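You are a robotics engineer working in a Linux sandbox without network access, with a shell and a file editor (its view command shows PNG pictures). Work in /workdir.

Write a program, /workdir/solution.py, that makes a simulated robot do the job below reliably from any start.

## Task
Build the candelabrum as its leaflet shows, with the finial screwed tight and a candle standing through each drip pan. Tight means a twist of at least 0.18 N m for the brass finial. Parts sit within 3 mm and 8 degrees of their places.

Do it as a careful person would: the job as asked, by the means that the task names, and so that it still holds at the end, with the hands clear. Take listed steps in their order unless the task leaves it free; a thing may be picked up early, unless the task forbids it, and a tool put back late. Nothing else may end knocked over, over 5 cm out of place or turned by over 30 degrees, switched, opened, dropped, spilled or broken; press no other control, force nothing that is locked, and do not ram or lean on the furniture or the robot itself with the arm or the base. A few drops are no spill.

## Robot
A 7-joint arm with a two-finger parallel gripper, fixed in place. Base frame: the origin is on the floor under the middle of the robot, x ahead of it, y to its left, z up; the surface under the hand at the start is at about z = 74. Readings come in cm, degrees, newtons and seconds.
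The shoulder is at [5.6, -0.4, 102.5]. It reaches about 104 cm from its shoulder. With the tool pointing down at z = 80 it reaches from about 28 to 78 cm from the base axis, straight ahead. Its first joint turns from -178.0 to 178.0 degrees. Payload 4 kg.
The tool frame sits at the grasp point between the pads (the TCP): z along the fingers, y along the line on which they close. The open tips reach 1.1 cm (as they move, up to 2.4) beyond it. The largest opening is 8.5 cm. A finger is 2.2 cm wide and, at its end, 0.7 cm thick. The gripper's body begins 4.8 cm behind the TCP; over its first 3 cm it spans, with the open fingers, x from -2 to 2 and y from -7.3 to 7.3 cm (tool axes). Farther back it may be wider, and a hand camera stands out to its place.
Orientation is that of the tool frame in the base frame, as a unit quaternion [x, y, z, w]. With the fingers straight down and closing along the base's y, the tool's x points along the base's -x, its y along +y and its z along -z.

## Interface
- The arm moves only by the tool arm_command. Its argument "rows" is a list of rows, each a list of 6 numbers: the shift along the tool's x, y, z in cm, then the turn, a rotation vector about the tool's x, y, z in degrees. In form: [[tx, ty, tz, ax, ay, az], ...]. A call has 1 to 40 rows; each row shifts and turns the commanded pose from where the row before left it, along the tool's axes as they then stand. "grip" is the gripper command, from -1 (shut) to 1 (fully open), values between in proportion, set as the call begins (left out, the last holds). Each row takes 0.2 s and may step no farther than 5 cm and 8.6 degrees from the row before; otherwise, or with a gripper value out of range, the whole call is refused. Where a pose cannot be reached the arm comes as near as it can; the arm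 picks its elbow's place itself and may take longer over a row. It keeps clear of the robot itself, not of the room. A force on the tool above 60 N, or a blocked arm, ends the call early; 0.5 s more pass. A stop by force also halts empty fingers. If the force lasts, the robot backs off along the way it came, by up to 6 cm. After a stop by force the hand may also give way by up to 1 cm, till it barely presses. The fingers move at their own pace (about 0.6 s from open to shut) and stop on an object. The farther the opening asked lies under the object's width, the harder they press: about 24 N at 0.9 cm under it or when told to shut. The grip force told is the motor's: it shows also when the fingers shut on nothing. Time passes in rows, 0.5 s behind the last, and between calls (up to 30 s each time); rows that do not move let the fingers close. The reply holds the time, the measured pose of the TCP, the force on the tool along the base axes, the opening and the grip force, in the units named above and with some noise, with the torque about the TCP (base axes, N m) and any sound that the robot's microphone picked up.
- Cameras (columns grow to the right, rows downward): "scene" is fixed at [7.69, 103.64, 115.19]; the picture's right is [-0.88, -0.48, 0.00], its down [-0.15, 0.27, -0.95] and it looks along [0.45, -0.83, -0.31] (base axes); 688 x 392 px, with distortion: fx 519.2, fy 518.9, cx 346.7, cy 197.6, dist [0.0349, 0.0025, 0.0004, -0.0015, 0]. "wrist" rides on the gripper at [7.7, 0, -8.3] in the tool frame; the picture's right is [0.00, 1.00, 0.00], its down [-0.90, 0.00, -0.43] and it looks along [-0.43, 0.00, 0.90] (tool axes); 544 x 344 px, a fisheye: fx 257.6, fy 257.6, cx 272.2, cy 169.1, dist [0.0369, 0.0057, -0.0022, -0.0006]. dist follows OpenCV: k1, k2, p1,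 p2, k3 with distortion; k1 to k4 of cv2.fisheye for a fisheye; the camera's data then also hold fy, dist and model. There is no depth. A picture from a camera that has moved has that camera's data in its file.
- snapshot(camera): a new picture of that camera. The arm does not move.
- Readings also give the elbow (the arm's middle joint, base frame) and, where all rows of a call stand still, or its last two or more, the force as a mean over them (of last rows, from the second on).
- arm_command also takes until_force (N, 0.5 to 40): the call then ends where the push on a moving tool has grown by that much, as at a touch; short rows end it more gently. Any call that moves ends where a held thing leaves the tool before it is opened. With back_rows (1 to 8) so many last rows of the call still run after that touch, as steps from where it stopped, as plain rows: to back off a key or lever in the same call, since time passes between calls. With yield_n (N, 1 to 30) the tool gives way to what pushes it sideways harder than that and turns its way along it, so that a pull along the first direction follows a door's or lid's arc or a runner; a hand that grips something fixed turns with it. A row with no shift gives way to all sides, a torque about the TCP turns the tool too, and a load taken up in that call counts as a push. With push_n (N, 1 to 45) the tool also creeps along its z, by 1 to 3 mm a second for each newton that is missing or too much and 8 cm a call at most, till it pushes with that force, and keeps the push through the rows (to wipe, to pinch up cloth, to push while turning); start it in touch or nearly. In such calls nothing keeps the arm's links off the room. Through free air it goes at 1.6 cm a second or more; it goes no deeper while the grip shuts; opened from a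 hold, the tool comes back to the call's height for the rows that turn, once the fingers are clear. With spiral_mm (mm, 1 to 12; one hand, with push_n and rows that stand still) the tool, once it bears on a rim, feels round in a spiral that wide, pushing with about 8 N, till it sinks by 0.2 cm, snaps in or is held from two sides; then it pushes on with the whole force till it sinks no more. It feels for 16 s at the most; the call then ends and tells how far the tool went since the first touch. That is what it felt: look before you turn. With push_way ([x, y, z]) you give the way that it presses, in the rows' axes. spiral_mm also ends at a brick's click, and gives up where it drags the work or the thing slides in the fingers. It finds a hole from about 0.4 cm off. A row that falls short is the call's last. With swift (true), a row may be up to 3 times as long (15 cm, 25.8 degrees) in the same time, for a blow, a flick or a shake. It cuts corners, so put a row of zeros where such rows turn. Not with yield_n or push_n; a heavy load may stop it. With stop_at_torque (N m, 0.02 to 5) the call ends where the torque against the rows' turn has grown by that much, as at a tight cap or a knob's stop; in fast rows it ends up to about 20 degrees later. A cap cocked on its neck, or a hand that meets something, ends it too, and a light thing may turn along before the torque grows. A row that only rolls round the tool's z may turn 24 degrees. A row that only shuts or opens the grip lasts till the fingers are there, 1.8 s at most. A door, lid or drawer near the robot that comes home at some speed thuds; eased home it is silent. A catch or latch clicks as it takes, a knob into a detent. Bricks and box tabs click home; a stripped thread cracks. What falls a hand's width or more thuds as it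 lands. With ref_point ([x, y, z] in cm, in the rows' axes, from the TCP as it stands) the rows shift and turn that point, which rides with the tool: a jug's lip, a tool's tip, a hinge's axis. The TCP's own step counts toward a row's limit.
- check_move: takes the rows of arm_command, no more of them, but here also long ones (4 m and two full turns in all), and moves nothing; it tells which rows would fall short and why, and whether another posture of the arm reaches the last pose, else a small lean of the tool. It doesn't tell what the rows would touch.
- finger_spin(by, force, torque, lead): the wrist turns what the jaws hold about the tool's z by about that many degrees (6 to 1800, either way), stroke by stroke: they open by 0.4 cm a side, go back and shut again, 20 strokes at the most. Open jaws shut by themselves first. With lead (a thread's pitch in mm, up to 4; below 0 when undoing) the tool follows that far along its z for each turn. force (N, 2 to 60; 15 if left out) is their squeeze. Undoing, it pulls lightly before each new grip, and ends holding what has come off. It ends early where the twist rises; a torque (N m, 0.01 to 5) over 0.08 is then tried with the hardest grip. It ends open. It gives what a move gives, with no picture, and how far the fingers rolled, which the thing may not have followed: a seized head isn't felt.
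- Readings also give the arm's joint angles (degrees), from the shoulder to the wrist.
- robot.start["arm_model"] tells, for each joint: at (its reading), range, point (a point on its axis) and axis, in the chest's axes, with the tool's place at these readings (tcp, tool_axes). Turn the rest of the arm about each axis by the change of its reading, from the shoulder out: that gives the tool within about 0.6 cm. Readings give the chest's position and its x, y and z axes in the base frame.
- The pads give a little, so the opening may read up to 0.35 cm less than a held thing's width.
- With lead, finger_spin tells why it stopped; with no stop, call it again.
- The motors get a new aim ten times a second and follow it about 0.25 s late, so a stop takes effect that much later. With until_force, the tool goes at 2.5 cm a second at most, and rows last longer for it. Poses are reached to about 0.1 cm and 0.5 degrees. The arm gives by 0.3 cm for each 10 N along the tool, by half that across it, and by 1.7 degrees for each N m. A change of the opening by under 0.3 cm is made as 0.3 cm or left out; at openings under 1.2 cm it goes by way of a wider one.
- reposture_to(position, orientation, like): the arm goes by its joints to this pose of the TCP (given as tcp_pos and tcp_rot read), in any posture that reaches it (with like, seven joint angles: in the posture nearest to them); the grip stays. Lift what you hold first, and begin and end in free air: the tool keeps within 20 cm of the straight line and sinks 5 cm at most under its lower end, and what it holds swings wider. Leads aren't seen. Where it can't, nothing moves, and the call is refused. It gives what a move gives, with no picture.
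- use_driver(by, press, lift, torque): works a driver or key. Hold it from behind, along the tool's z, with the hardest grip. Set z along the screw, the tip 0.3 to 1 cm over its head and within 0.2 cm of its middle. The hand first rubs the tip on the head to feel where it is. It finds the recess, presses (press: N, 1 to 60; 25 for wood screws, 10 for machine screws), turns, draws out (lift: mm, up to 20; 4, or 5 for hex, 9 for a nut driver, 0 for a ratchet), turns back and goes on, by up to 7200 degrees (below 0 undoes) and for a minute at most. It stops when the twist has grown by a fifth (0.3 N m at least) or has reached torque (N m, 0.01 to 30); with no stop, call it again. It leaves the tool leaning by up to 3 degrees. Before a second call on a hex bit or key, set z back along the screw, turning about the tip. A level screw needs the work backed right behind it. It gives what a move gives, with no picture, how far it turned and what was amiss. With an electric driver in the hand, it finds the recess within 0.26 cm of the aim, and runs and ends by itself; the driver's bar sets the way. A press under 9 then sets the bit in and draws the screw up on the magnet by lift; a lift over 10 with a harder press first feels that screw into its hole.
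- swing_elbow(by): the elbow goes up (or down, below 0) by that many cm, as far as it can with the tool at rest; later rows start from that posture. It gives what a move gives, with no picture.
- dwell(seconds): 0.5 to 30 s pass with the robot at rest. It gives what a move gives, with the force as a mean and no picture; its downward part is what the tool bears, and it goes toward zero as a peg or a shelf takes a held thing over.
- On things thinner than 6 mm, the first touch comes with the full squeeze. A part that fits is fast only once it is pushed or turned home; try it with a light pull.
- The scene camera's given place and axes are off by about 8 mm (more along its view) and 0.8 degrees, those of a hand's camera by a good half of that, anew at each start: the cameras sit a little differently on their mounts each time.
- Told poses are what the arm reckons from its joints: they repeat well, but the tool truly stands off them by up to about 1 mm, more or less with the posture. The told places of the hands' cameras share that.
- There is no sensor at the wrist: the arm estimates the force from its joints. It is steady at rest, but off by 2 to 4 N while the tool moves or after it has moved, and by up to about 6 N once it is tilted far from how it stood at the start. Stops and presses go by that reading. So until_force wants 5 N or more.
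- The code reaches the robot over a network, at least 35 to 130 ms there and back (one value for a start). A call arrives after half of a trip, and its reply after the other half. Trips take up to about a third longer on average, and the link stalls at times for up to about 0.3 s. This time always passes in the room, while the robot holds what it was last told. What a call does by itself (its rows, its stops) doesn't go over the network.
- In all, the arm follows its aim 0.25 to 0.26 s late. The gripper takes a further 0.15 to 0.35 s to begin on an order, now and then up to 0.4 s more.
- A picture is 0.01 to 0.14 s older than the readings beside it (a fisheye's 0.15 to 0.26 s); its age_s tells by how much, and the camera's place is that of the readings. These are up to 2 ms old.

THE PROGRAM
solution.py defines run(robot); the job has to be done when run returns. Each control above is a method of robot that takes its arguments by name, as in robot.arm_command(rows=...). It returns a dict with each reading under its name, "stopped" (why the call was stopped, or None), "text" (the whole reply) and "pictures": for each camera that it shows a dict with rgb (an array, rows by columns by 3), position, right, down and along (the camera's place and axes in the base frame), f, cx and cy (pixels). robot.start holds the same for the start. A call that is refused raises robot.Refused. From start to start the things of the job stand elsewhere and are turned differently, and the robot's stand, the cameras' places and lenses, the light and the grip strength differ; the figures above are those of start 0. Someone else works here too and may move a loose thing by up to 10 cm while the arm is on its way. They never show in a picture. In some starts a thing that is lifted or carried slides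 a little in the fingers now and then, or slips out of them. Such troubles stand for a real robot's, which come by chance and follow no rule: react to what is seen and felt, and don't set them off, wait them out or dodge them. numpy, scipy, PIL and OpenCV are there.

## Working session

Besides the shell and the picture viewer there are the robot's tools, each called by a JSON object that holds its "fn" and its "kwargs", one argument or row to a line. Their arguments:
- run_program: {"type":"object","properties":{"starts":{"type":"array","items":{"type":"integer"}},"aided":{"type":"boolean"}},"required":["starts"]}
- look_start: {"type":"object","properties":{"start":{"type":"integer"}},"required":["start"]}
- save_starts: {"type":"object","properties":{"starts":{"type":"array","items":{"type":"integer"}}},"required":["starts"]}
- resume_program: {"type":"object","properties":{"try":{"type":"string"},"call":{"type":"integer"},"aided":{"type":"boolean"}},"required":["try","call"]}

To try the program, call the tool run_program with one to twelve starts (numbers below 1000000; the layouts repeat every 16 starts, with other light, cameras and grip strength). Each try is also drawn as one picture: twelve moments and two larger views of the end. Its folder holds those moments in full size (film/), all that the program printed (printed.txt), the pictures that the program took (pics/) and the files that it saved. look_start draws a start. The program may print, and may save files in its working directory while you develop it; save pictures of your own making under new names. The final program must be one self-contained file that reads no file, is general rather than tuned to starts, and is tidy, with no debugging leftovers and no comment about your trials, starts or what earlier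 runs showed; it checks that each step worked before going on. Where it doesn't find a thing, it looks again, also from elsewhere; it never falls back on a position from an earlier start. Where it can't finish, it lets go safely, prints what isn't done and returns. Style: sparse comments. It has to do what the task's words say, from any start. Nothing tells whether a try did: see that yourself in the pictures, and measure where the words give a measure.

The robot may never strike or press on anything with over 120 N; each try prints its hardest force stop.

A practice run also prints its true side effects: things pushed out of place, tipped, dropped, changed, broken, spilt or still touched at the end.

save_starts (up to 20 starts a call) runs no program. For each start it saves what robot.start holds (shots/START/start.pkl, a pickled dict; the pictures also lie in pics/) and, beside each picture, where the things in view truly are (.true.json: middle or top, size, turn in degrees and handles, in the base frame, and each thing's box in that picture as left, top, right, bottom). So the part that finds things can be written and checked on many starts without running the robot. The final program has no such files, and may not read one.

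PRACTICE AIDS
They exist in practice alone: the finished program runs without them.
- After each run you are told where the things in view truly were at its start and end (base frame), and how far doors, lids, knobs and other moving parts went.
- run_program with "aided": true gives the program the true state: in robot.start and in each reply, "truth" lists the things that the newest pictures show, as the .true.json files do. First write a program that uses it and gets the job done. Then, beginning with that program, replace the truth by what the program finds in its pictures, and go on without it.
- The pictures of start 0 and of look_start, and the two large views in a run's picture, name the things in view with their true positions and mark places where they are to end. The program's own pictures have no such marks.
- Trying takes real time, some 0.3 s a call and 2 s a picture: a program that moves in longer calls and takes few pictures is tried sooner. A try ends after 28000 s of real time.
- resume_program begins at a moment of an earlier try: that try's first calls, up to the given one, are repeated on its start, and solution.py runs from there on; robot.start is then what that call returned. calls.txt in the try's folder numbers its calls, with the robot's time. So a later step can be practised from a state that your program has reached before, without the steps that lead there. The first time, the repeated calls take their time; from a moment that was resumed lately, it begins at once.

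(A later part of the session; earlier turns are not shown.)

```bash
cd /workdir/src && cat p3_vision.py
```

```text
# ---------------------------------------------------------------- pictures

CAMERA = pose((7.7, 0, -8.3), np.column_stack([(0, 1, 0), (-0.9026, 0, -0.4305), (-0.4305, 0, 0.9026)]))


def ramp(values, low, high):
    return np.clip((values - low) / (high - low), 0, 1).astype(np.float32)


def sample(image, pixels):
    grid = np.asarray(pixels, np.float32).reshape(-1, 2)
    rows = -(-max(len(grid), 1) // 1024)
    padded = np.zeros((rows * 1024, 2), np.float32)
    padded[:len(grid)] = grid
    values = cv2.remap(image, padded.reshape(rows, 1024, 2), None, cv2.INTER_LINEAR, borderMode=cv2.BORDER_REPLICATE)
    return values.reshape(rows * 1024, -1)[:len(grid)].reshape(pixels.shape[:-1] + image.shape[2:])


class Lens:
    """A camera's optics, and the correction of its told place that the pictures reveal."""

    def __init__(self, picture):
        self.focal = np.array([picture['f'], picture['fy']], float)
        self.centre = np.array([picture['cx'], picture['cy']], float)
        self.dist = np.array(picture['dist'], float)
        self.fisheye = picture['model'] == 'fisheye'
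        self.size = np.array(picture['rgb'].shape[1::-1])
        self.error = np.eye(4)
        self.masks = {}
        grid = np.dstack(np.meshgrid(*map(np.arange, self.size))).reshape(-1, 1, 2).astype(float)
        matrix = np.array([[self.focal[0], 0, self.centre[0]], [0, self.focal[1], self.centre[1]], [0, 0, 1]])
        flat = (cv2.fisheye if self.fisheye else cv2).undistortPoints(grid, matrix, self.dist)[:, 0]
        self.rays = unit(np.c_[flat, np.ones(len(flat))]).reshape(self.size[1], self.size[0], 3).astype(np.float32)

    def project(self, points):
        xy, z = points[..., :2], points[..., 2:]
        if self.fisheye:
            radius = np.linalg.norm(xy, axis=-1, keepdims=True) + 1e-9
            theta = np.minimum(np.arctan2(radius, z), 1.5)
            flat = xy / radius * theta * np.polyval([*self.dist[::-1], 1], theta ** 2)
        else:
            k1, k2, p1, p2 = self.dist[:4]
            flat = xy / np.maximum(z, 1e-3)
            square_radius = (flat ** 2).sum(-1, keepdims=True)
            flat = flat * (1 + k1 * square_radius + k2 * square_radius ** 2 + 2 * flat @ [[p2], [p1]])
            flat += square_radius * [p2, p1]
        return flat * self.focal + self.centre

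    def hand_mask(self, opening):
        """The pixels that show the fingers or lie outside the lens's circle."""
        key = round(opening, 1)
        if key not in self.masks:
            grid = np.dstack(np.meshgrid(*map(np.arange, self.size)))[::2, ::2]
            mount = CAMERA @ self.error
            rays = self.rays[::2, ::2] @ mount[:3, :3].T
            mask = ~self.covers(grid, -1) | [np.isfinite(finger_screen(key).depth(mount[:3, 3], row)) for row in rays]
            self.masks[key] = cv2.resize(mask.astype(np.uint8), tuple(map(int, self.size)), interpolation=cv2.INTER_NEAREST)
        return self.masks[key]

    def covers(self, pixels, margin=3):
        within = ((pixels > margin) & (pixels < self.size - 1 - margin)).all(-1)
        if self.fisheye:
            within &= np.linalg.norm(pixels - self.centre, axis=-1) < 1.06 * self.focal[0] - margin
        return within


class View:
    """One picture with its camera's place, the hand in it and how much each pixel looks like each material."""

    def __init__(self, picture, lens, opening, wood=None):
        self.lens = lens
        axes = np.column_stack([picture['right'], picture['down'], picture['along']])
        self.told = pose(picture['position'], Rotation.from_matrix(axes).as_matrix())
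        self.tool = self.told @ inverse(CAMERA)
        self.opening = opening
        self.rgb = np.asarray(picture['rgb'])
        self.wood = self.wood_tint() if wood is None else wood
        self.load = None
        self.maps = {}

    @property
    def camera(self):
        return self.told @ self.lens.error

    @property
    def eye(self):
        return self.camera[:3, 3]

    def project(self, points):
        return self.lens.project(apply(inverse(self.camera), points))

    def rays(self, pixels):
        return unit(sample(self.lens.rays, np.asarray(pixels)) @ self.camera[:3, :3].T)

    def onto(self, pixels, height):
        rays = self.rays(pixels)
        return self.eye + rays * (height - self.eye[2]) / np.minimum(rays[..., 2:], -1e-3)

    def shows(self, thing):
        return self.lens.covers(self.project(apply(thing.pose, thing.kind.probes)), 8).mean() > 0.3

    def cover(self, things, grow=0):
        """The pixels that the things, or the hand for None, take up."""
        mask = np.zeros(self.rgb.shape[:2], np.uint8)
        for thing in [*things, self.load] if None in things and self.load else things:
            if thing is None:
                mask |= self.lens.hand_mask(self.opening)
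            elif self.lens.covers(self.project(apply(thing.pose, thing.kind.hull)), -40).any():
                corners = apply(thing.pose, thing.shape.corners)
                front = ((self.eye - corners[:, 0]) * (thing.shape.normals @ thing.pose[:3, :3].T)).sum(1) > 0
                for triangle in np.int32(np.round(self.project(corners[front]) * 8)):
                    cv2.fillConvexPoly(mask, triangle, 1, shift=3)
        return cv2.dilate(mask, cv2.getStructuringElement(cv2.MORPH_ELLIPSE, (2 * grow + 1,) * 2)) > 0

    def tints(self):
        logs = np.log(cv2.GaussianBlur(self.rgb.astype(np.float32), (0, 0), 0.7) + 6)
        return logs[..., 0] - logs[..., 1], logs[..., 1] - logs[..., 2], logs[..., 1]

    def wood_tint(self):
        red, yellow, light = self.tints()
        likely = (red > 0.15) & (red < 0.55) & (yellow > 0.2) & (yellow < 0.8) & (light > np.percentile(light, 50))
        return np.array([np.median(channel[likely]) for channel in (red, yellow)]) if likely.any() else np.array([0.33, 0.45])

    @staticmethod
    def table_light(red, yellow, light):
        return np.percentile(np.r_[light[(np.abs(red) < 0.1) & (np.abs(yellow) < 0.15)], 4.0], 75)

    def material(self, name):
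        if name not in self.maps:
            red, yellow, light = self.tints()
            red, yellow = red - self.wood[0], yellow - self.wood[1]
            lit = ramp(light, 2.9, 3.4)
            self.maps[name] = np.uint8(255 * {
                'brass': lambda: ramp(yellow - 0.25 * np.maximum(red, 0), 0.08, 0.4),
                'wax': lambda: ramp(yellow - 0.25 * np.maximum(red, 0), 0.08, 0.4),
                'blue': lambda: ramp(-yellow - 0.5 * red, 0.35, 0.9),
                'glass': lambda: ramp(-red, 0.08, 0.3) * ramp(yellow, -0.9, -0.65) * lit,
                'marble': lambda: ramp(-yellow - red, 0.15, 0.55) * ramp(yellow, -0.9, -0.65) * lit,
                'teak': lambda: ramp(red - 0.3 * np.maximum(yellow, 0), 0.05, 0.18) * ramp(-yellow, -0.5, -0.3),
                'wood': lambda: ramp(-np.abs(red - 0.02), -0.14, -0.08) * ramp(-np.abs(yellow - 0.04), -0.24, -0.14)
                * ramp(light - self.table_light(red, yellow, light), -0.75, -0.55),
            }[name]())
        return self.maps[name].astype(np.float32) / 255

    def hidden(self, points, things, slack=0.06, hand=True):
        """Which points lie behind the hand or any of the things."""
        screens = [(thing.shape, thing.pose) for thing in things]
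        if hand:
            screens.append((finger_screen(round(self.opening, 1)), self.tool))
        hidden = np.zeros(len(points), bool)
        for shape, place in screens:
            back = inverse(place)
            eye = apply(back, self.eye)
            rays = apply(back, points) - eye
            hidden |= shape.depth(eye, rays) < 1 - slack / np.linalg.norm(rays, axis=1)
        return hidden


# ---------------------------------------------------------------- fitting models to edges

class Edges:
    """The picture edges nearest to a thing's outline in one view."""

    def __init__(self, thing, view, others, reach):
        eye = apply(inverse(thing.pose), view.eye)
        scale = view.lens.focal[0] / np.linalg.norm(thing.shape.middle - eye)
        spacing = max(3.0 / scale, thing.shape.radius / 30)
        local, along, outward, rim = thing.shape.outline(eye, spacing)
        along, outward = along @ thing.pose[:3, :3].T, outward @ thing.pose[:3, :3].T
        points = apply(thing.pose, local)
        pixels = view.project(points)
        across = unit((view.project(points + 0.01 * along) - pixels)[:, ::-1] * [1, -1])
        across *= np.sign(((view.project(points + 0.01 * outward) - pixels) * across).sum(1) + 1e-12)[:, None]
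        keep = ~view.hidden(points + 0.02 * outward, [thing], hand=False)
        self.whole = keep.sum()
        keep &= view.lens.covers(pixels, reach + 3)
        aside = unit(np.cross(along, points - view.eye)) * 2.0 / scale
        others = [*others, view.load] if view.load and view.load is not thing else others
        for side in (aside, -aside):
            keep[keep] = ~view.hidden(points[keep] + side[keep], others, 0.25)
        self.thing, self.view = thing, view
        self.local, self.pixels, self.across, self.rim = local[keep], pixels[keep], across[keep], rim[keep]
        self.search(reach)

    def search(self, reach):
        steps = np.arange(-reach - 2, reach + 2.01, 0.5)
        lines = self.pixels[:, None] + self.across[:, None] * steps[:, None]
        sideways = self.across[:, None, ::-1] * [1, -1]
        rgb = self.view.rgb.astype(np.float32)
        colours = sum(sample(rgb, lines + k * sideways) for k in (-1, 0, 1)) / 3
        slope = np.linalg.norm(colours[:, 4:] - colours[:, :-4], axis=2)[:, 1:-1]
        slope /= np.sqrt(colours.mean((1, 2)) + 20)[:, None]
        likeness = sample(self.view.material(self.thing.kind.material), lines)
        drop = (likeness[:, :-6] - likeness[:, 6:]) * self.rim[:, None]
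        offsets = steps[3:-3]
        peak = (slope[:, 1:-1] >= slope[:, :-2]) & (slope[:, 1:-1] > slope[:, 2:])
        merit = np.minimum(slope / 4, 1) ** 0.7 * np.clip(1 + 2.5 * drop, 0.3, None) * np.exp(-0.5 * (offsets / reach) ** 2)
        best = np.argmax(merit[:, 1:-1] * peak, axis=1) + 1
        rows = np.arange(len(best))
        before, top, after = (slope[rows, best + k] for k in (-1, 0, 1))
        offset = offsets[best] + 0.25 * np.clip((before - after) / np.minimum(before - 2 * top + after, -1e-6), -1, 1)
        self.target = self.pixels + self.across * offset[:, None]
        self.weight = ramp(top, 0.6, 2.5) * peak[rows, best - 1]
        self.contrast = drop[:, len(offsets) // 2]

    def residuals(self):
        return ((self.target - self.view.project(apply(self.thing.pose, self.local))) * self.across).sum(1)

    def slopes(self, pivot):
        """How the residuals fall with a small move of the thing, and with one of the camera."""
        camera = self.view.camera
        points = apply(self.thing.pose, self.local)
        seen = apply(inverse(camera), points)
        project = self.view.lens.project
        gain = np.column_stack([((project(seen + step) - project(seen)) * self.across).sum(1) for step in 1e-3 * np.eye(3)]) * 1e3
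        world = gain @ camera[:3, :3].T
        degree = np.pi / 180
        return np.c_[world, np.cross(points - pivot, world) * degree], -np.c_[gain, np.cross(seen, gain) * degree]


def tukey(residuals, limit):
    return np.clip(1 - (residuals / limit) ** 2, 0, 1) ** 2


def fit(things, views, others=(), reaches=(6, 4, 2.5, 2), calibrate=None):
    """Moves the things, as far as their leeway allows, till their outlines lie on the edges in the views."""
    count = 6 * len(things) + 6
    begun = [(thing.pose.copy(), thing.pivot) for thing in things]
    everything = list(dict.fromkeys(member for thing in (*things, *others) for member in thing.group))
    for reach in reaches:
        found = [(k, Edges(member, view, [other for other in everything if other is not member], reach))
                 for k, thing in enumerate(things) for member in thing.group for view in views if view.shows(member)]
        found = [(k, edges) for k, edges in found if len(edges.local) > 5]
        for _ in range(3):
            normal, pull = np.eye(count) * 1e-6, np.zeros(count)
            for k, edges in found:
                residuals = edges.residuals()
                own, camera = edges.slopes(things[k].pivot)
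                weight = edges.weight * tukey(residuals, 0.3 + 0.7 * reach) / (1 + len(residuals) / 100)
                slopes = np.c_[own, camera * (edges.view.lens is calibrate)]
                slots = np.r_[6 * k:6 * k + 6, count - 6:count]
                normal[np.ix_(slots, slots)] += slopes.T @ (slopes * weight[:, None])
                pull[slots] += slopes.T @ (weight * residuals)
            for k, (thing, (start, pivot)) in enumerate(zip(things, begun)):
                frame = np.kron(np.eye(2), thing.leeway_axes)
                stiffness = frame @ np.diag(1 / np.square(thing.leeway)) @ frame.T
                normal[6 * k:6 * k + 6, 6 * k:6 * k + 6] += stiffness
                pull[6 * k:6 * k + 6] -= stiffness @ np.r_[thing.pivot - pivot, rotation_between(start, thing.pose)]
            if calibrate:
                stiffness = 1 / np.square([0.5, 0.5, 1.0, 0.6, 0.6, 0.6])
                normal[-6:, -6:] += np.diag(stiffness)
                pull[-6:] -= stiffness * np.r_[calibrate.error[:3, 3], rotation_between(np.eye(4), calibrate.error)]
            step = np.linalg.solve(normal, pull).reshape(-1, 6)
            for thing, move in zip(things, step):
                thing.put(pose(move[:3]) @ spun(thing.pose, move[3:], thing.pivot))
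            if calibrate:
                calibrate.error = calibrate.error @ pose(step[-1, :3]) @ turn(*step[-1, 3:])
    for k, thing in enumerate(things):
        thing.matches = [edges for j, edges in found if j == k]
        thing.doubt = np.sqrt(np.diag(np.linalg.inv(normal[6 * k:6 * k + 6, 6 * k:6 * k + 6])))
    return [agreement(thing.matches) for thing in things]


def agreement(matches):
    """The share of the outline that lies on an edge."""
    total = sum(len(edges.local) for edges in matches)
    return sum((np.minimum(2 * edges.weight, 1) * tukey(edges.residuals(), 2.0)).sum() for edges in matches) / (total + 10)
```

```bash
cd /workdir/src && cat p35_find.py
```

```text
# ---------------------------------------------------------------- finding parts

class Bench:
    """The table top as the views show it: its outline, its bare places and whatever stands on it besides the parts."""

    def __init__(self, views, middle):
        steps = np.arange(-80, 80.5, 1.0)
        self.cells = np.stack(np.meshgrid(middle[0] + steps, middle[1] + steps, [TABLE], indexing='ij'), -1)[:, :, 0]
        self.views = views
        wood, seen, _ = self.votes(self.cells, [])
        solid = ndimage.binary_opening(wood > 0.6 * seen + 0.1, iterations=3)
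        labels, count = ndimage.label(solid)
        if not count:
            raise Trouble('no table in view')
        top = labels == np.argmax(np.bincount(labels[solid]))
        self.outline = cv2.boxPoints(cv2.minAreaRect(np.float32(self.cells[top][:, :2])))
        self.clutter = np.zeros((0, 3))

    @classmethod
    def unknown(cls):
        bench = cls.__new__(cls)
        bench.clutter = np.array([[0.0, 0.0, 0.0]])
        return bench

    def inside(self, points, margin=0.0):
        corner, sides = self.outline[1], self.outline[[0, 2]] - self.outline[1]
        along = (points[..., :2] - corner) @ unit(sides).T
        return ((along > margin) & (along < np.linalg.norm(sides, axis=1) - margin)).all(-1)

    def votes(self, points, things):
        """In how many views there is bare table behind each point, in how many it shows at all, and in how many paper."""
        total = np.zeros(points.shape[:-1] + (3,), np.float32)
        for view in self.views:
            seen = ~view.cover([None], 5) & ~view.cover(things, 3)
            pixels = view.project(points)
            steep = unit(points - view.eye)[..., 2] < -0.3
            wood, paper = (cv2.blur(view.material(name), (3, 3)) for name in ('wood', 'marble'))
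            layers = np.dstack([wood, np.ones_like(wood), np.minimum(2 * paper, 1 - wood)]) * seen[..., None]
            total += sample(layers, pixels) * (view.lens.covers(pixels) & steep)[..., None]
        return np.moveaxis(total, -1, 0)

    def survey_clutter(self, things):
        wood, seen, paper = self.votes(self.cells, [member for thing in things for member in thing.group])
        taken = (wood < np.maximum(0.6 * (seen - paper), 0.5)) & (seen > 0.9) & self.inside(self.cells, 2)
        taken = ndimage.binary_fill_holes(ndimage.binary_closing(ndimage.binary_opening(taken), np.ones((5, 5))))
        levels = np.arange(0, 29.0)
        wood, seen, _ = self.votes(self.cells[taken][:, None] + levels[:, None] * UP, [])
        filled = ndimage.uniform_filter1d(wood, 3, axis=1) < np.maximum(0.4 * seen, 0.8)
        carved = np.zeros(taken.shape)
        carved[taken] = np.cumprod(filled | (levels < 3), axis=1).sum(1)
        self.heights = ndimage.maximum_filter(carved, 7) * taken
        labels, count = ndimage.label(taken)
        for area in (labels == k + 1 for k in range(count)):
            self.heights[area] = np.minimum(self.heights[area], np.percentile(carved[area], 75) + 1)
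            if area.sum() > 300 and np.median(carved[area]) > 20:
                self.heights[area] = np.minimum(self.heights[area], self.leaning_board(self.cells[area]))
        layers = self.heights[..., None] > levels
        i, j, k = np.nonzero(layers & ~ndimage.binary_erosion(layers, border_value=0))
        self.clutter = self.cells[i, j] + (k[:, None] + 1) * UP

    def leaning_board(self, cells):
        """The heights over a footprint if the views agree that a printed board leans back from its near edge."""
        ahead = unit(cells.mean(0) * [1, 1, 0])
        best = (0.0, np.full(len(cells), np.inf))
        ways = [heading(bearing(ahead) + a) for a in np.arange(-60, 60.5, 1)]
        back = max(ways, key=lambda way: (cells @ way < np.percentile(cells @ way, 1) + 1.5).sum())
        foot = np.percentile(cells @ back, 1) - 0.5
        middle = np.median(cells[cells @ back < foot + 2.5], axis=0)
        middle += back * (foot - middle @ back)
        across, up = (grid.reshape(-1, 1) for grid in np.meshgrid(np.arange(-14, 14, 0.7), np.arange(2, 16, 0.7)))
        greys = []
        for view in self.views:
            light = cv2.GaussianBlur(view.tints()[2], (0, 0), 2.0)
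            greys.append(np.where(view.cover([None], 8), np.nan, light - cv2.GaussianBlur(light, (0, 0), 10)).astype(np.float32))
        for lean, offset in itertools.product(np.arange(0, 50, 3), np.arange(-1.5, 1.1, 0.5)):
            slope = back * np.sin(np.radians(lean)) + UP * np.cos(np.radians(lean))
            points = middle + offset * back + across * np.cross(UP, back) + up * slope
            pixels = [view.project(points) for view in self.views]
            shades = np.array([np.where(view.lens.covers(at), sample(grey, at), np.nan) for view, grey, at in zip(self.views, greys, pixels)])
            counts, shades = np.isfinite(shades).sum(0), np.nan_to_num(shades)
            match = (shades.sum(0) ** 2 - (shades ** 2).sum(0)).sum() / (((counts - 1) * (shades ** 2).sum(0)).sum() + 1)
            if match > max(best[0], 0.7):
                best = (match, (cells @ back - foot - offset + 1.5) / np.tan(np.radians(max(lean - 3, 1))))
        return best[1]


class Evidence:
    """How much places in space look like a material over several views, leaving out what known things explain."""

    def __init__(self, views, material, known):
        alike = ('brass', 'wax', 'marble') if material in ('brass', 'wax') else (material, 'marble')
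        masked = [member for thing in known for member in thing.group if member.kind.material in alike]
        self.views, self.maps = views, []
        for view in views:
            seen = (~view.cover([None], 5) & ~view.cover(masked, 2)).astype(np.float32)
            sharp = cv2.dilate(view.material(material) * seen, cv2.getStructuringElement(cv2.MORPH_CROSS, (3, 3)))
            soft = np.exp(-cv2.distanceTransform(np.uint8(sharp < 0.6), cv2.DIST_L2, 3) / 7) * seen
            self.maps.append(cv2.GaussianBlur(np.dstack([sharp * seen, seen, np.maximum(soft, sharp * seen)]), (0, 0), 0.8))

    def best_views(self, point, count):
        merit = []
        for view, both in zip(self.views, self.maps):
            pixels = view.project(point + np.vstack([np.eye(3), -np.eye(3)]) * 2)
            merit.append((sample(both, pixels)[:, 1] * view.lens.covers(pixels)).mean() / np.linalg.norm(point - view.eye) ** 2)
        return [k for k in np.argsort(merit)[::-1][:count] if merit[k] > 0.15 * max(merit)]

    def __call__(self, points, chosen=None, soft=False):
        total = np.zeros(points.shape[:-1] + (3,), np.float32)
        for k in range(len(self.views)) if chosen is None else chosen:
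            pixels = self.views[k].project(points)
            total += sample(self.maps[k], pixels) * self.views[k].lens.covers(pixels)[..., None]
        return (total[..., 2 * soft] + 0.08) / (total[..., 1] + 0.25)

    def peaks(self, bench, middle, reach, heights, blur):
        steps = np.arange(-reach, reach + 0.5, 1.0)
        grid = np.stack(np.meshgrid(middle[0] + steps, middle[1] + steps, TABLE + np.array(heights), indexing='ij'), -1)
        values = ndimage.gaussian_filter(self(grid) ** 2, (blur, blur, min(blur, 0.7)), mode='nearest')
        top = (values == ndimage.maximum_filter(values, (5, 5, 9))) & (values > 0.12)
        top &= (np.linalg.norm(grid[..., :2] - middle[:2], axis=-1) <= reach) & bench.inside(grid, 1)
        return grid[top][np.argsort(-values[top])]


def attitudes(kind, fallen):
    """The ways in which a part may be turned."""
    if kind is ARM:
        resting = [(turn(z=yaw) @ turn(x=roll))[:3, :3] for roll in (0, 84, -84) for yaw in range(0, 360, 6)]
        return np.r_[resting, Rotation.random(3000, random_state=0).as_matrix()]
    tilts = kind.rests() if (fallen or kind is FINIAL) and kind is not BASE else [0]
    upright = np.arange(0, 90, 7.5) if kind.fold else [0]
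    return np.array([(turn(z=yaw) @ turn(y=tilt))[:3, :3] for tilt in tilts
                     for yaw in (upright if tilt in (0, 180) else np.arange(0, 360, 15))])


def guesses(kind, evidence, anchor, fallen):
    """Poses near the anchor whose points look most like the part's material."""
    rng = np.random.default_rng(0)
    chosen = evidence.best_views(anchor, 5)
    probes, hull = kind.probes - kind.anchor, kind.hull - kind.anchor
    free = kind is ARM or kind is CANDLE

    def judge(axes, places, count, soft):
        lowest = (axes[:, 2] @ hull.T).min(1)
        places[:, 2] = np.clip(places[:, 2], TABLE - lowest, TABLE - lowest + 2.0 * free)
        return evidence(places[:, None] + probes[:count] @ axes.transpose(0, 2, 1), chosen, soft).mean(1)

    axes = attitudes(kind, fallen)
    places = np.tile(anchor, (len(axes), 1))
    order = np.argsort(-judge(axes, places, 24, True))[:80 if kind is ARM else 24]
    axes, places = axes[order], places[order]
    for size in (1.0, 0.8, 0.6, 0.5, 0.4, 0.3, 0.2, 0.15):
        tries = 160 // len(axes) + 14
        spins = rng.normal(size=(len(axes), tries, 3)) * size * np.radians([12, 12, 12] if kind is ARM else [0, 0, 8])
        steps = rng.normal(size=(len(axes), tries, 3)) * size * (1.5 if kind is BASE else 0.6)
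        spins[:, 0] = steps[:, 0] = 0
        new_axes = Rotation.from_rotvec(spins.reshape(-1, 3)).as_matrix() @ np.repeat(axes, tries, 0)
        new_places = np.repeat(places, tries, 0) + steps.reshape(-1, 3)
        scores = judge(new_axes, new_places, 32 if size > 0.5 else 64, size > 0.35).reshape(-1, tries)
        best = scores.argmax(1) + tries * np.arange(len(axes))
        best = best[np.argsort(-scores.ravel()[best])[:max(len(best) * 3 // 4, min(len(best), 6))]]
        axes, places, scores = new_axes[best], new_places[best], scores.ravel()[best]
    kept = []
    for frame, place, score in zip(axes, places, scores):
        guess = pose(place - frame @ kind.anchor, frame)
        if score > max(0.3, 0.8 * scores[0]) and all(unlike(kind, guess, other) for other in kept):
            kept.append(guess)
    return kept[:3], [evidence.views[k] for k in chosen]


def unlike(kind, A, B):
    return angle_between(A[:3, 2], B[:3, 2]) > 20 or kind is ARM and gap(A, B)[1] > 20


def loosen(thing, slack=1.0):
    """Sets a part down as it must be resting, and gives it the leeway that is left."""
    if thing.kind is ARM:
        return thing.allow([slack, slack, slack, 10 * slack, 10 * slack, 10 * slack])
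    if thing.kind is CANDLE and thing.tilt < 30:
        return thing.allow([slack, slack, 0.5, 1, 1, 1])
    level = thing.tilt < 8 or thing.tilt > 172
    if level:
        axes = axes_from(UP * np.sign(thing.pose[2, 2]), thing.pose[:3, 0])
        thing.put(pose(thing.centre - axes @ thing.kind.anchor, axes))
    thing.put(raised(thing.pose, TABLE - thing.bottom))
    return thing.allow([slack, slack, 0.03, 0.1, 0.1, 10 * slack] if level else [slack, slack, 0.1, 4, 4, 10 * slack])


def quality(thing):
    """How well a fitted part matches the pictures in outline and in colour, from 0 to 1."""
    if not thing.matches:
        return 0.0
    contrast = np.concatenate([edges.contrast[edges.rim] for edges in thing.matches])
    return agreement(thing.matches) * float(ramp(np.clip(contrast, 0, 0.5).sum() / (len(contrast) + 5), 0.0, 0.25)) ** 0.5


def overlaps(thing, others):
    return any(other.kind is not RACK and np.linalg.norm(other.centre - thing.centre) < 2.4 for other in others)


def find(kind, views, known, bench, middle, reach, count=1, fallen=False):
    """The best matches for a kind of part within reach of a place, each with its quality."""
    evidence = Evidence(views, kind.material, known)
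    heights = {BASE: [2.5], PAN: [1.2], CANDLE: np.arange(1, 3) if fallen else np.arange(6, 10)}.get(kind, np.arange(1, 8.0))
    found = []
    for anchor in evidence.peaks(bench, middle, reach, heights, {BASE: 4.0, PAN: 1.6, HUB: 1.5}.get(kind, 0.8))[:2 * count + 3]:
        poses, near = guesses(kind, evidence, anchor, fallen)
        things = [loosen(Thing(kind, place)) for place in poses]
        for thing in things:
            fit([thing], near, known, (7, 4, 2.5) if kind is BASE else (4, 2.5))
            thing.quality = quality(thing)
        found += sorted(things, key=lambda thing: -thing.quality)[:1]
    kept = []
    for thing in sorted(found, key=lambda thing: -thing.quality):
        if not overlaps(thing, [*known, *kept]):
            kept.append(thing)
    return kept


def find_rack(candles, views, known):
    """The rack that a row of standing candles is in; the candles ride on it."""
    places = np.array([candle.centre[:2] for candle in candles])
    middle = places.mean(0)
    row = bearing(np.linalg.svd(places - middle)[2][0])
    best = None
    for side in (90, -90):
        rack = Thing(RACK, pose((*middle, TABLE)) @ turn(z=row + side))
        rack.riders = [Thing(CANDLE, rack.pose @ shift(0, y, 1.2)) for y in (-9, -3, 3, 9)]
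        fit([loosen(rack)], views, known, (5, 3, 2))
        rack.quality = quality(rack)
        best = rack if best is None or rack.quality > best.quality else best
    return best
```

```bash
cd /workdir/src && cat p4_arm.py p5_plan.py
```

```text
# ---------------------------------------------------------------- the arm

class Kinematics:
    def __init__(self, start):
        model = start['arm_model']
        chest = pose(start['chest position'], np.array(start['chest axes']).T)
        self.limits = np.array(model['range'], float)
        self.points = apply(chest, model['point'])
        self.axes = unit(np.array(model['axis']) @ chest[:3, :3].T)
        self.tool = chest @ pose(model['tcp'], Rotation.from_matrix(np.array(model['tool_axes']).T).as_matrix())
        points, axes, tool = self.forward(-np.array([model['at']]))
        self.points, self.axes, self.tool = points[0], axes[0], tool[0]
        self.shoulder = np.array([*self.points[0, :2], self.points[1, 2]])
        self.upper, self.fore = np.diff(self.points[[1, 3, 5], 2])
        self.hand = self.tool[2, 3] - self.points[5, 2]

    def forward(self, joints):
        """Joint places, joint axes and tool poses for rows of joint angles."""
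        chain = np.tile(np.eye(4), (len(joints), 1, 1))
        points, axes = [], []
        for point, axis, angles in zip(self.points, self.axes, np.transpose(joints)):
            points.append(chain[:, :3, :3] @ point + chain[:, :3, 3])
            axes.append(chain[:, :3, :3] @ axis)
            link = np.tile(np.eye(4), (len(joints), 1, 1))
            link[:, :3, :3] = Rotation.from_rotvec(np.outer(angles, axis), degrees=True).as_matrix()
            link[:, :3, 3] = point - link[:, :3, :3] @ point
            chain = chain @ link
        return np.stack(points, 1), np.stack(axes, 1), chain @ self.tool

    def refine(self, joints, target, rounds=8):
        """The joint angles nearest to the given ones that reach the target; unreachable rows are dropped."""
        joints = np.array(joints, float)
        for _ in range(rounds + 1):
            points, axes, tools = self.forward(joints)
            miss = np.c_[target[:3, 3] - tools[:, :3, 3],
                         30 * Rotation.from_matrix(target[:3, :3] @ tools[:, :3, :3].transpose(0, 2, 1)).as_rotvec()]
            reached = np.linalg.norm(miss, axis=1) < 0.03
            if reached.all():
                break
            jacobian = np.concatenate([np.cross(axes, tools[:, None, :3, 3] - points), 30 * axes], axis=2)
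            gram = jacobian.transpose(0, 2, 1) @ jacobian + 0.3 * np.eye(6)
            joints += np.clip(np.degrees(jacobian @ np.linalg.solve(gram, miss[..., None]))[..., 0], -15, 15)
        return joints[reached]

    def margin(self, joints):
        return np.minimum(joints - self.limits[:, 0], self.limits[:, 1] - joints)

    def postures(self, targets):
        """For each target a range of postures with the elbow up, and how awkward each is: infinite if out of reach."""
        targets = np.asarray(targets).reshape(-1, 1, 4, 4)
        line = targets[..., :3, 3] - self.hand * targets[..., :3, 2] - self.shoulder
        span = np.linalg.norm(line, axis=-1, keepdims=True)
        stretch = span[..., 0] / (self.upper + self.fore)
        swivel = np.radians([0.0, -15, 15, -30, 30, -48, 48, -66, 66])
        side = unit(np.cross(line, UP))
        ahead = (span ** 2 + self.upper ** 2 - self.fore ** 2) / (2 * span)
        out = np.cross(side, unit(line)) * np.cos(swivel)[:, None] + side * np.sin(swivel)[:, None]
        elbow = ahead * unit(line) + np.sqrt(np.maximum(self.upper ** 2 - ahead ** 2, 1e-6)) * out
        angles, links = [], Rotation.identity()
        for way in (unit(elbow), unit(line - elbow)):
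            way = links.inv().apply(way.reshape(-1, 3))
            angles.append(np.c_[np.arctan2(way[:, 1], way[:, 0]), np.arccos(np.clip(way[:, 2], -1, 1))])
            links = links * Rotation.from_euler('ZY', angles[-1])
        inner = np.hstack(angles).reshape(len(targets), -1, 4)
        rest = links.inv().as_matrix().reshape(len(targets), -1, 3, 3) @ targets[..., :3, :3] @ self.tool[:3, :3].T
        wrist = np.stack([np.arctan2(rest[..., 1, 2], rest[..., 0, 2]), np.arccos(np.clip(rest[..., 2, 2], -1, 1)),
                          np.arctan2(rest[..., 2, 1], -rest[..., 2, 0])], -1)
        joints = np.concatenate([np.dstack([inner, wrist]), np.dstack([inner, wrist * [1, -1, 1] + [np.pi, 0, np.pi]])], 1)
        joints = (np.degrees(joints) * np.sign(self.axes.sum(1)) + 180) % 360 - 180
        margin = self.margin(joints)
        cost = np.tile(swivel / 0.8, 2) ** 2 + 2 * (ramp(margin, 25, 0) ** 2).sum(-1) + 1.5 * ramp(stretch, 0.95, 0.995)
        cost += ramp(np.abs(joints[..., 5]), 18, 0) + np.abs(joints[..., 4]) / 200
        return joints, np.where((margin.min(-1) > 4) & (stretch > 0.42) & (stretch < 0.993), cost, np.inf)

    def through(self, *stations):
        """Like postures, for runs of nearby targets that one posture has to pass; the joints are those at the first."""
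        joints, cost = self.postures(stations[0])
        for targets in stations[1:]:
            further, more = self.postures(targets)
            cost = np.where(np.abs(further - joints).max(-1) < 70, np.maximum(cost, more), np.inf)
        return joints, cost


class Hand:
    """The robot's controls, in terms of tool poses."""

    def __init__(self, robot):
        self.robot, self.reading = robot, robot.start
        self.kinematics = Kinematics(robot.start)
        self.lens = Lens(robot.start['pictures']['wrist'])
        self.wood = None

    def do(self, control, **arguments):
        try:
            self.reading = getattr(self.robot, control)(**arguments)
        except self.robot.Refused as refusal:
            raise Trouble(f'{control} was refused: {refusal}') from None
        return self.reading['stopped']

    @property
    def tool(self):
        return pose(self.reading['tcp_pos'], Rotation.from_quat(self.reading['tcp_rot']).as_matrix())

    @property
    def joints(self):
        return np.array(self.reading['joint angles'], float)

    @property
    def opening(self):
        return float(np.clip(self.reading['opening'], 0, 8.5))

    @property
    def force(self):
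        return np.array(self.reading['force'], float)

    def move(self, target, pace=2.0, **options):
        """Goes straight to the target by so many cm a row; tells why it stopped short, if it did."""
        start = self.tool
        distance, angle = gap(start, target)
        count = int(max(distance / pace, angle / min(6.0, 5 * pace))) + 1
        stations = [blend(start, target, k / count) for k in range(count + 1)]
        steps = [inverse(a) @ b for a, b in zip(stations, stations[1:])]
        rows = [[*step[:3, 3].tolist(), *rotation_between(np.eye(4), step).tolist()] for step in steps]
        for k in range(0, count, 40):
            stopped = self.do('arm_command', rows=rows[k:k + 40], **options)
            if stopped:
                return stopped
        return None

    def swing(self, posture):
        """Goes by the joints, in stretches short enough to stay near the path that was checked."""
        way = np.linspace(self.joints, posture, int(np.abs(posture - self.joints).max() / 75) + 2)[1:]
        for joints, tool in zip(way, self.kinematics.forward(way)[2]):
            stopped = self.do('reposture_to', position=tool[:3, 3].tolist(), like=joints.tolist(),
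                              orientation=Rotation.from_matrix(tool[:3, :3]).as_quat().tolist())
            if stopped:
                return stopped
        return None

    def grip(self, opening):
        for _ in range(3):
            before = self.opening
            self.do('arm_command', rows=[[0] * 6] * 2, grip=float(np.clip(opening / 4.25 - 1, -1, 1)))
            if abs(self.opening - opening) < 0.25 or self.reading['grasp_force'] > 10 and abs(self.opening - before) < 0.05:
                break

    def look(self):
        self.do('dwell', seconds=0.5)
        return View(self.robot.snapshot(camera='wrist')['pictures']['wrist'], self.lens, self.opening, self.wood)


# ---------------------------------------------------------------- keeping clear

HAND_BOXES = [((5.8, 0, -12.0), (10.0, 2.0, -7.3)), ((3.0, 0, -18.0), (8.7, 4.6, -12.0)), ((-5.7, 0, -12.3), (0, 1.9, -7.3))]
WRIST_RADIUS, WRIST_SPAN = 4.4, (-33.0, -7.8)


@functools.lru_cache(64)
def hand_bulk(opening):
    """The hand's boxes on its +y side, and the corners that can come nearest to a table."""
    boxes = np.array(finger_boxes(opening) + HAND_BOXES)
    corners = np.vstack([list(itertools.product(*box.T)) for box in boxes])
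    rings = [circle(0, 0, z, WRIST_RADIUS, 12) for z in WRIST_SPAN]
    return boxes.astype(np.float32), np.vstack([corners, corners * [1, -1, 1], *rings])


def hand_gap(tool, opening, points):
    """The least distance from the hand to the points, as far as 4 cm."""
    local = ((points - tool[:3, 3]) @ tool[:3, :3]).astype(np.float32)
    local = local[(np.abs(local[:, 1]) < 11.5) & (np.abs(local[:, 0] - 2) < 12) & (local[:, 2] < 6.5)]
    local[:, 1] = np.abs(local[:, 1])
    along = np.maximum(np.maximum(WRIST_SPAN[0] - local[:, 2], local[:, 2] - WRIST_SPAN[1]), 0)
    least = np.hypot(np.maximum(np.hypot(local[:, 0], local[:, 1]) - WRIST_RADIUS, 0), along).min(initial=4.0)
    for low, high in hand_bulk(round(opening, 1))[0]:
        outside = np.maximum(np.maximum(low - local, local - high), 0)
        least = min(least, np.sqrt(np.einsum('nd,nd->n', outside, outside).min(initial=16.0)))
    return float(least)


def lowest(tool, opening, carried=()):
    return float((np.vstack([hand_bulk(round(opening, 1))[1], *carried]) @ tool[2, :3]).min() + tool[2, 3])


def skin_of(things):
    return np.vstack([np.zeros((0, 3))] + [apply(thing.pose, thing.kind.skin) for thing in things])


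class Space:
    """All that stands in the way, as points."""

    def __init__(self, bench, things):
        self.points = np.vstack([bench.clutter, skin_of(things)])
        self.tree = cKDTree(self.points)
        self.tall = self.points[self.points[:, 2] > TABLE + 8][::3]

    def hand(self, tool, opening):
        return min(hand_gap(tool, opening, self.points), lowest(tool, opening) - TABLE)

    def part(self, points):
        return min(self.tree.query(points, distance_upper_bound=4.0)[0].min(), points[:, 2].min() - TABLE, 4.0)

    def links(self, joint_places):
        least = joint_places[[3, 5], 2].min() - TABLE
        for a, b in (joint_places[[1, 3]], joint_places[[3, 5]]):
            t = np.clip((self.tall - a) @ (b - a) / ((b - a) @ (b - a)), 0, 1)
            least = np.linalg.norm(self.tall - a - t[:, None] * (b - a), axis=1).min(initial=least)
        return least - 6.5

    def along(self, start, end, opening, carried=None, step=2.5):
        """The least gap on a straight way, its start left out."""
        count = int(gap(start, end)[0] / step) + 1
        least = 4.0
        for tool in (blend(start, end, (k + 1) / count) for k in range(count)):
            least = min(least, self.hand(tool, opening), 4.0 if carried is None else self.part(apply(tool, carried)))
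            if least < 0.15:
                break
        return least


def crowding(distance, least=0.25):
    return np.inf if distance < least else 0.6 / distance - 0.15


# ---------------------------------------------------------------- choosing grasps

GRIPS = {STEM: ((0, 0, 4.2), 4.95), HUB: ((0, 0, 1.9), 5.8), ARM: ((CUP, 0, 2.5), 2.9), CROWN: ((0, 0, 2.65), 5.1),
         FINIAL: ((0, 0, 2.1), 2.75), PAN: ((0, 0, 1.7), 5.55), CANDLE: ((0, 0, 8.8), 2.06)}
TURNS = np.arange(0, 360, 15)


@functools.lru_cache(None)
def grasps(kind):
    """Tool poses in the part's frame by style and by turn about the gripped axis, and how poor each is."""
    centre, width = GRIPS[kind]
    poses, costs = [], []
    bites = ((1.4, 0, 0), (0.9, 0, 0.5), (0.85, 0.3, 0.9), (0.85, -0.3, 0.9), (0.6, 0.45, 2), (0.6, -0.45, 2))
    for tilt, (depth, aside, cost) in itertools.product(range(-100, 101, 10), bites):
        if aside and (tilt == 0 or kind is STEM):
            continue
        style = turn(x=180) @ turn(y=tilt) @ shift(aside, 0, depth - tip_reach(width))
        poses.append([shift(*centre) @ turn(z=a) @ style for a in TURNS])
        crosswise = 6 * np.cos(np.radians(TURNS)) ** 2 if kind is ARM else 0 * TURNS
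        costs.append(cost + (tilt / 70) ** 2 + 0.7 * (tilt < 0) + crosswise)
    return np.array(poses), np.array(costs)


class Goal:
    """Where a part is to go, on a host or else in the room, and for how many cm it slides down to get there."""

    def __init__(self, kind, local, slide=0.0, host=None):
        self.kind, self.local, self.slide, self.host = kind, local, slide, host
        self.upright_tool = kind is FINIAL and host is not None

    @property
    def place(self):
        return self.host.pose @ self.local if self.host else self.local


class Plan:
    """A grasp with its way in, and the pose in which the part is put down."""

    def __init__(self, cost, thing, hold, opening, back, goal, place):
        self.cost, self.thing, self.hold, self.opening, self.back, self.goal, self.place = cost, thing, hold, opening, back, goal, place


class Planner:
    def __init__(self, kinematics, space, ceiling):
        self.kinematics, self.space, self.ceiling = kinematics, space, ceiling

    def above(self, tool, opening, carried=()):
        """The pose over the given one at which the hand and its load clear all loose things."""
        high = raised(tool, max(self.ceiling - lowest(tool, opening, carried), 0))
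        arm = self.kinematics
        wrist = high[:3, 3] - arm.hand * high[:3, 2] - arm.shoulder
        out = np.linalg.norm(wrist[:2])
        most = np.sqrt(max((0.975 * (arm.upper + arm.fore)) ** 2 - wrist[2] ** 2, 1))
        return pose(-unit(wrist * [1, 1, 0]) * max(out - most, 0)) @ high

    def ease(self, tools, rise):
        """How awkward it is for the arm to come down to each pose."""
        return self.kinematics.through(tools, shift(z=rise) @ tools)[1].min(1)

    def posture(self, stations, near):
        """The best joint angles at the first station for going on through the others."""
        joints, costs = (values[0] for values in self.kinematics.through(*stations))
        costs = costs + np.abs(joints - near).max(1) / 150
        last = self.kinematics.postures(stations[-1])[0][0]
        for k in np.argsort(costs):
            if np.isfinite(costs[k]) and self.space.links(self.kinematics.forward(last[[k]])[0][0]) > 0:
                return joints[k]
        return None

    def pick_cost(self, thing, tool):
        """How tight it is to take a part by this tool pose, with the opening and the way in that suit."""
        width = GRIPS[thing.kind][1]
        own = skin_of([thing])
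        for opening, extra in ((width + 1.6, 0), (width + 0.9, 1)):
            room = min(hand_gap(tool, opening, self.space.points), hand_gap(tool, opening, own) + 1.0)
            if room > 0.3 + 0.3 * (not extra) and hand_gap(tool, opening, own) > 0.25:
                break
        else:
            return np.inf, None, None
        carried = apply(inverse(tool), own[::2])
        for back in (5.0, 11.0):
            before = tool @ shift(z=-back)
            high = self.above(before, opening)
            way_in = min(self.space.along(tool, before, opening, step=1.8), self.space.along(before, high, opening, step=4) - 0.5)
            if way_in < 0.3 or min(hand_gap(tool @ shift(z=-d), opening, own) for d in (1.5, 3.0)) < 0.25:
                continue
            out = lift_path(tool, back, thing.kind)
            out.append(self.above(out[-1], width, [carried]))
            way_out = min(self.space.along(a, b, width, carried, 3.0) for a, b in zip(out, out[1:]))
            if way_out > 0.3 and self.posture([high, before, tool], 0) is not None:
                cost = extra + (back > 5) + crowding(min(room, way_in + 0.5)) + 0.5 * crowding(way_out)
                return cost + 0.3 * crowding(lowest(tool, width) - TABLE, 0.1), opening, back
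        return np.inf, None, None

    def place_cost(self, goal, tool, carried):
        width = GRIPS[goal.kind][1]
        room = min(self.space.hand(tool, width), self.space.hand(tool, width + 1.2))
        if room < 0.15:
            return np.inf
        entry = raised(tool, goal.slide + 1)
        away = tool @ shift(z=-5)
        high = self.above(entry, width, [carried])
        room = min(room + 0.2, self.space.along(tool, entry, width), self.space.along(entry, high, width, step=4))
        if room < 0.3 or self.posture([high, entry, tool], 0) is None:
            return np.inf
        return crowding(min(room, self.space.along(tool, away, width + 1.2), self.space.along(away, self.above(away, width + 1.2), width + 1.2, step=4)))

    def best(self, thing, goal, places):
        """The cheapest way to bring a part to a goal, or None. Places keeps what is known about the goal."""
        kind = thing.kind
        holds, poorness = grasps(kind)
        frame = thing.pose if kind.fold or thing.tilt < 5 or thing.tilt > 175 else pose(thing.pose[:3, 3], axes_from(thing.pose[:3, 2], UP))
        picks, puts = frame @ holds, goal.place @ holds
        if goal.upright_tool:
            poorness = np.where(holds[..., 2, 2] < -0.999, poorness, np.inf)
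        bulk = hand_bulk(round(GRIPS[kind][1], 1))[1]
        possible = np.isfinite(poorness) & ((picks[..., 2, :3] @ bulk.T).min(-1) + picks[..., 2, 3] > TABLE + 0.15)
        taking = np.full(poorness.shape, np.inf)
        if possible.any():
            taking[possible] = poorness[possible] + 6 * picks[possible][:, 2, 1] ** 2 + self.ease(picks[possible], 5)
        if 'ease' not in places:
            places['ease'] = self.ease(puts, goal.slide + 2).reshape(poorness.shape)
        putting = places['ease']
        stride = len(TURNS) // kind.fold if kind.fold else 1
        queue = []
        for style, a in zip(*np.nonzero(np.isfinite(taking))):
            turns = np.arange(a % stride, len(TURNS), stride)
            turns = turns[np.argsort(putting[style, turns])]
            turns = turns[np.isfinite(putting[style, turns])]
            if len(turns):
                queue.append((taking[style, a] + putting[style, turns[0]], style, a, turns))
        best = None
        for least, style, a, turns in sorted(queue, key=lambda entry: entry[0])[:400]:
            if best and least + 0.8 > best.cost:
                break
            put_cost, put_turn = np.inf, None
            for b in turns:
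                if putting[style, b] + 0.4 > put_cost:
                    break
                if (style, b) not in places:
                    places[style, b] = self.place_cost(goal, puts[style, b], apply(inverse(holds[style, b]), kind.hull))
                put_cost, put_turn = min((put_cost, put_turn), (putting[style, b] + places[style, b], b), key=lambda pair: pair[0])
            if put_cost + taking[style, a] < (best.cost if best else np.inf):
                cost, opening, back = self.pick_cost(thing, picks[style, a])
                cost += taking[style, a] + put_cost
                if cost < (best.cost if best else np.inf):
                    hold = inverse(holds[style, a])
                    thing.pose = frame
                    best = Plan(cost, thing, hold, opening, back, goal, puts[style, put_turn] @ hold)
        return best


def lift_path(tool, back, kind):
    """The poses by which a part is taken up and, if it was reached from the side, drawn out."""
    lifted = raised(tool, 4.0 if kind in (CANDLE, ARM) else 1.5)
    return [tool, lifted] + [lifted @ shift(z=-back)] * (back > 5)
```

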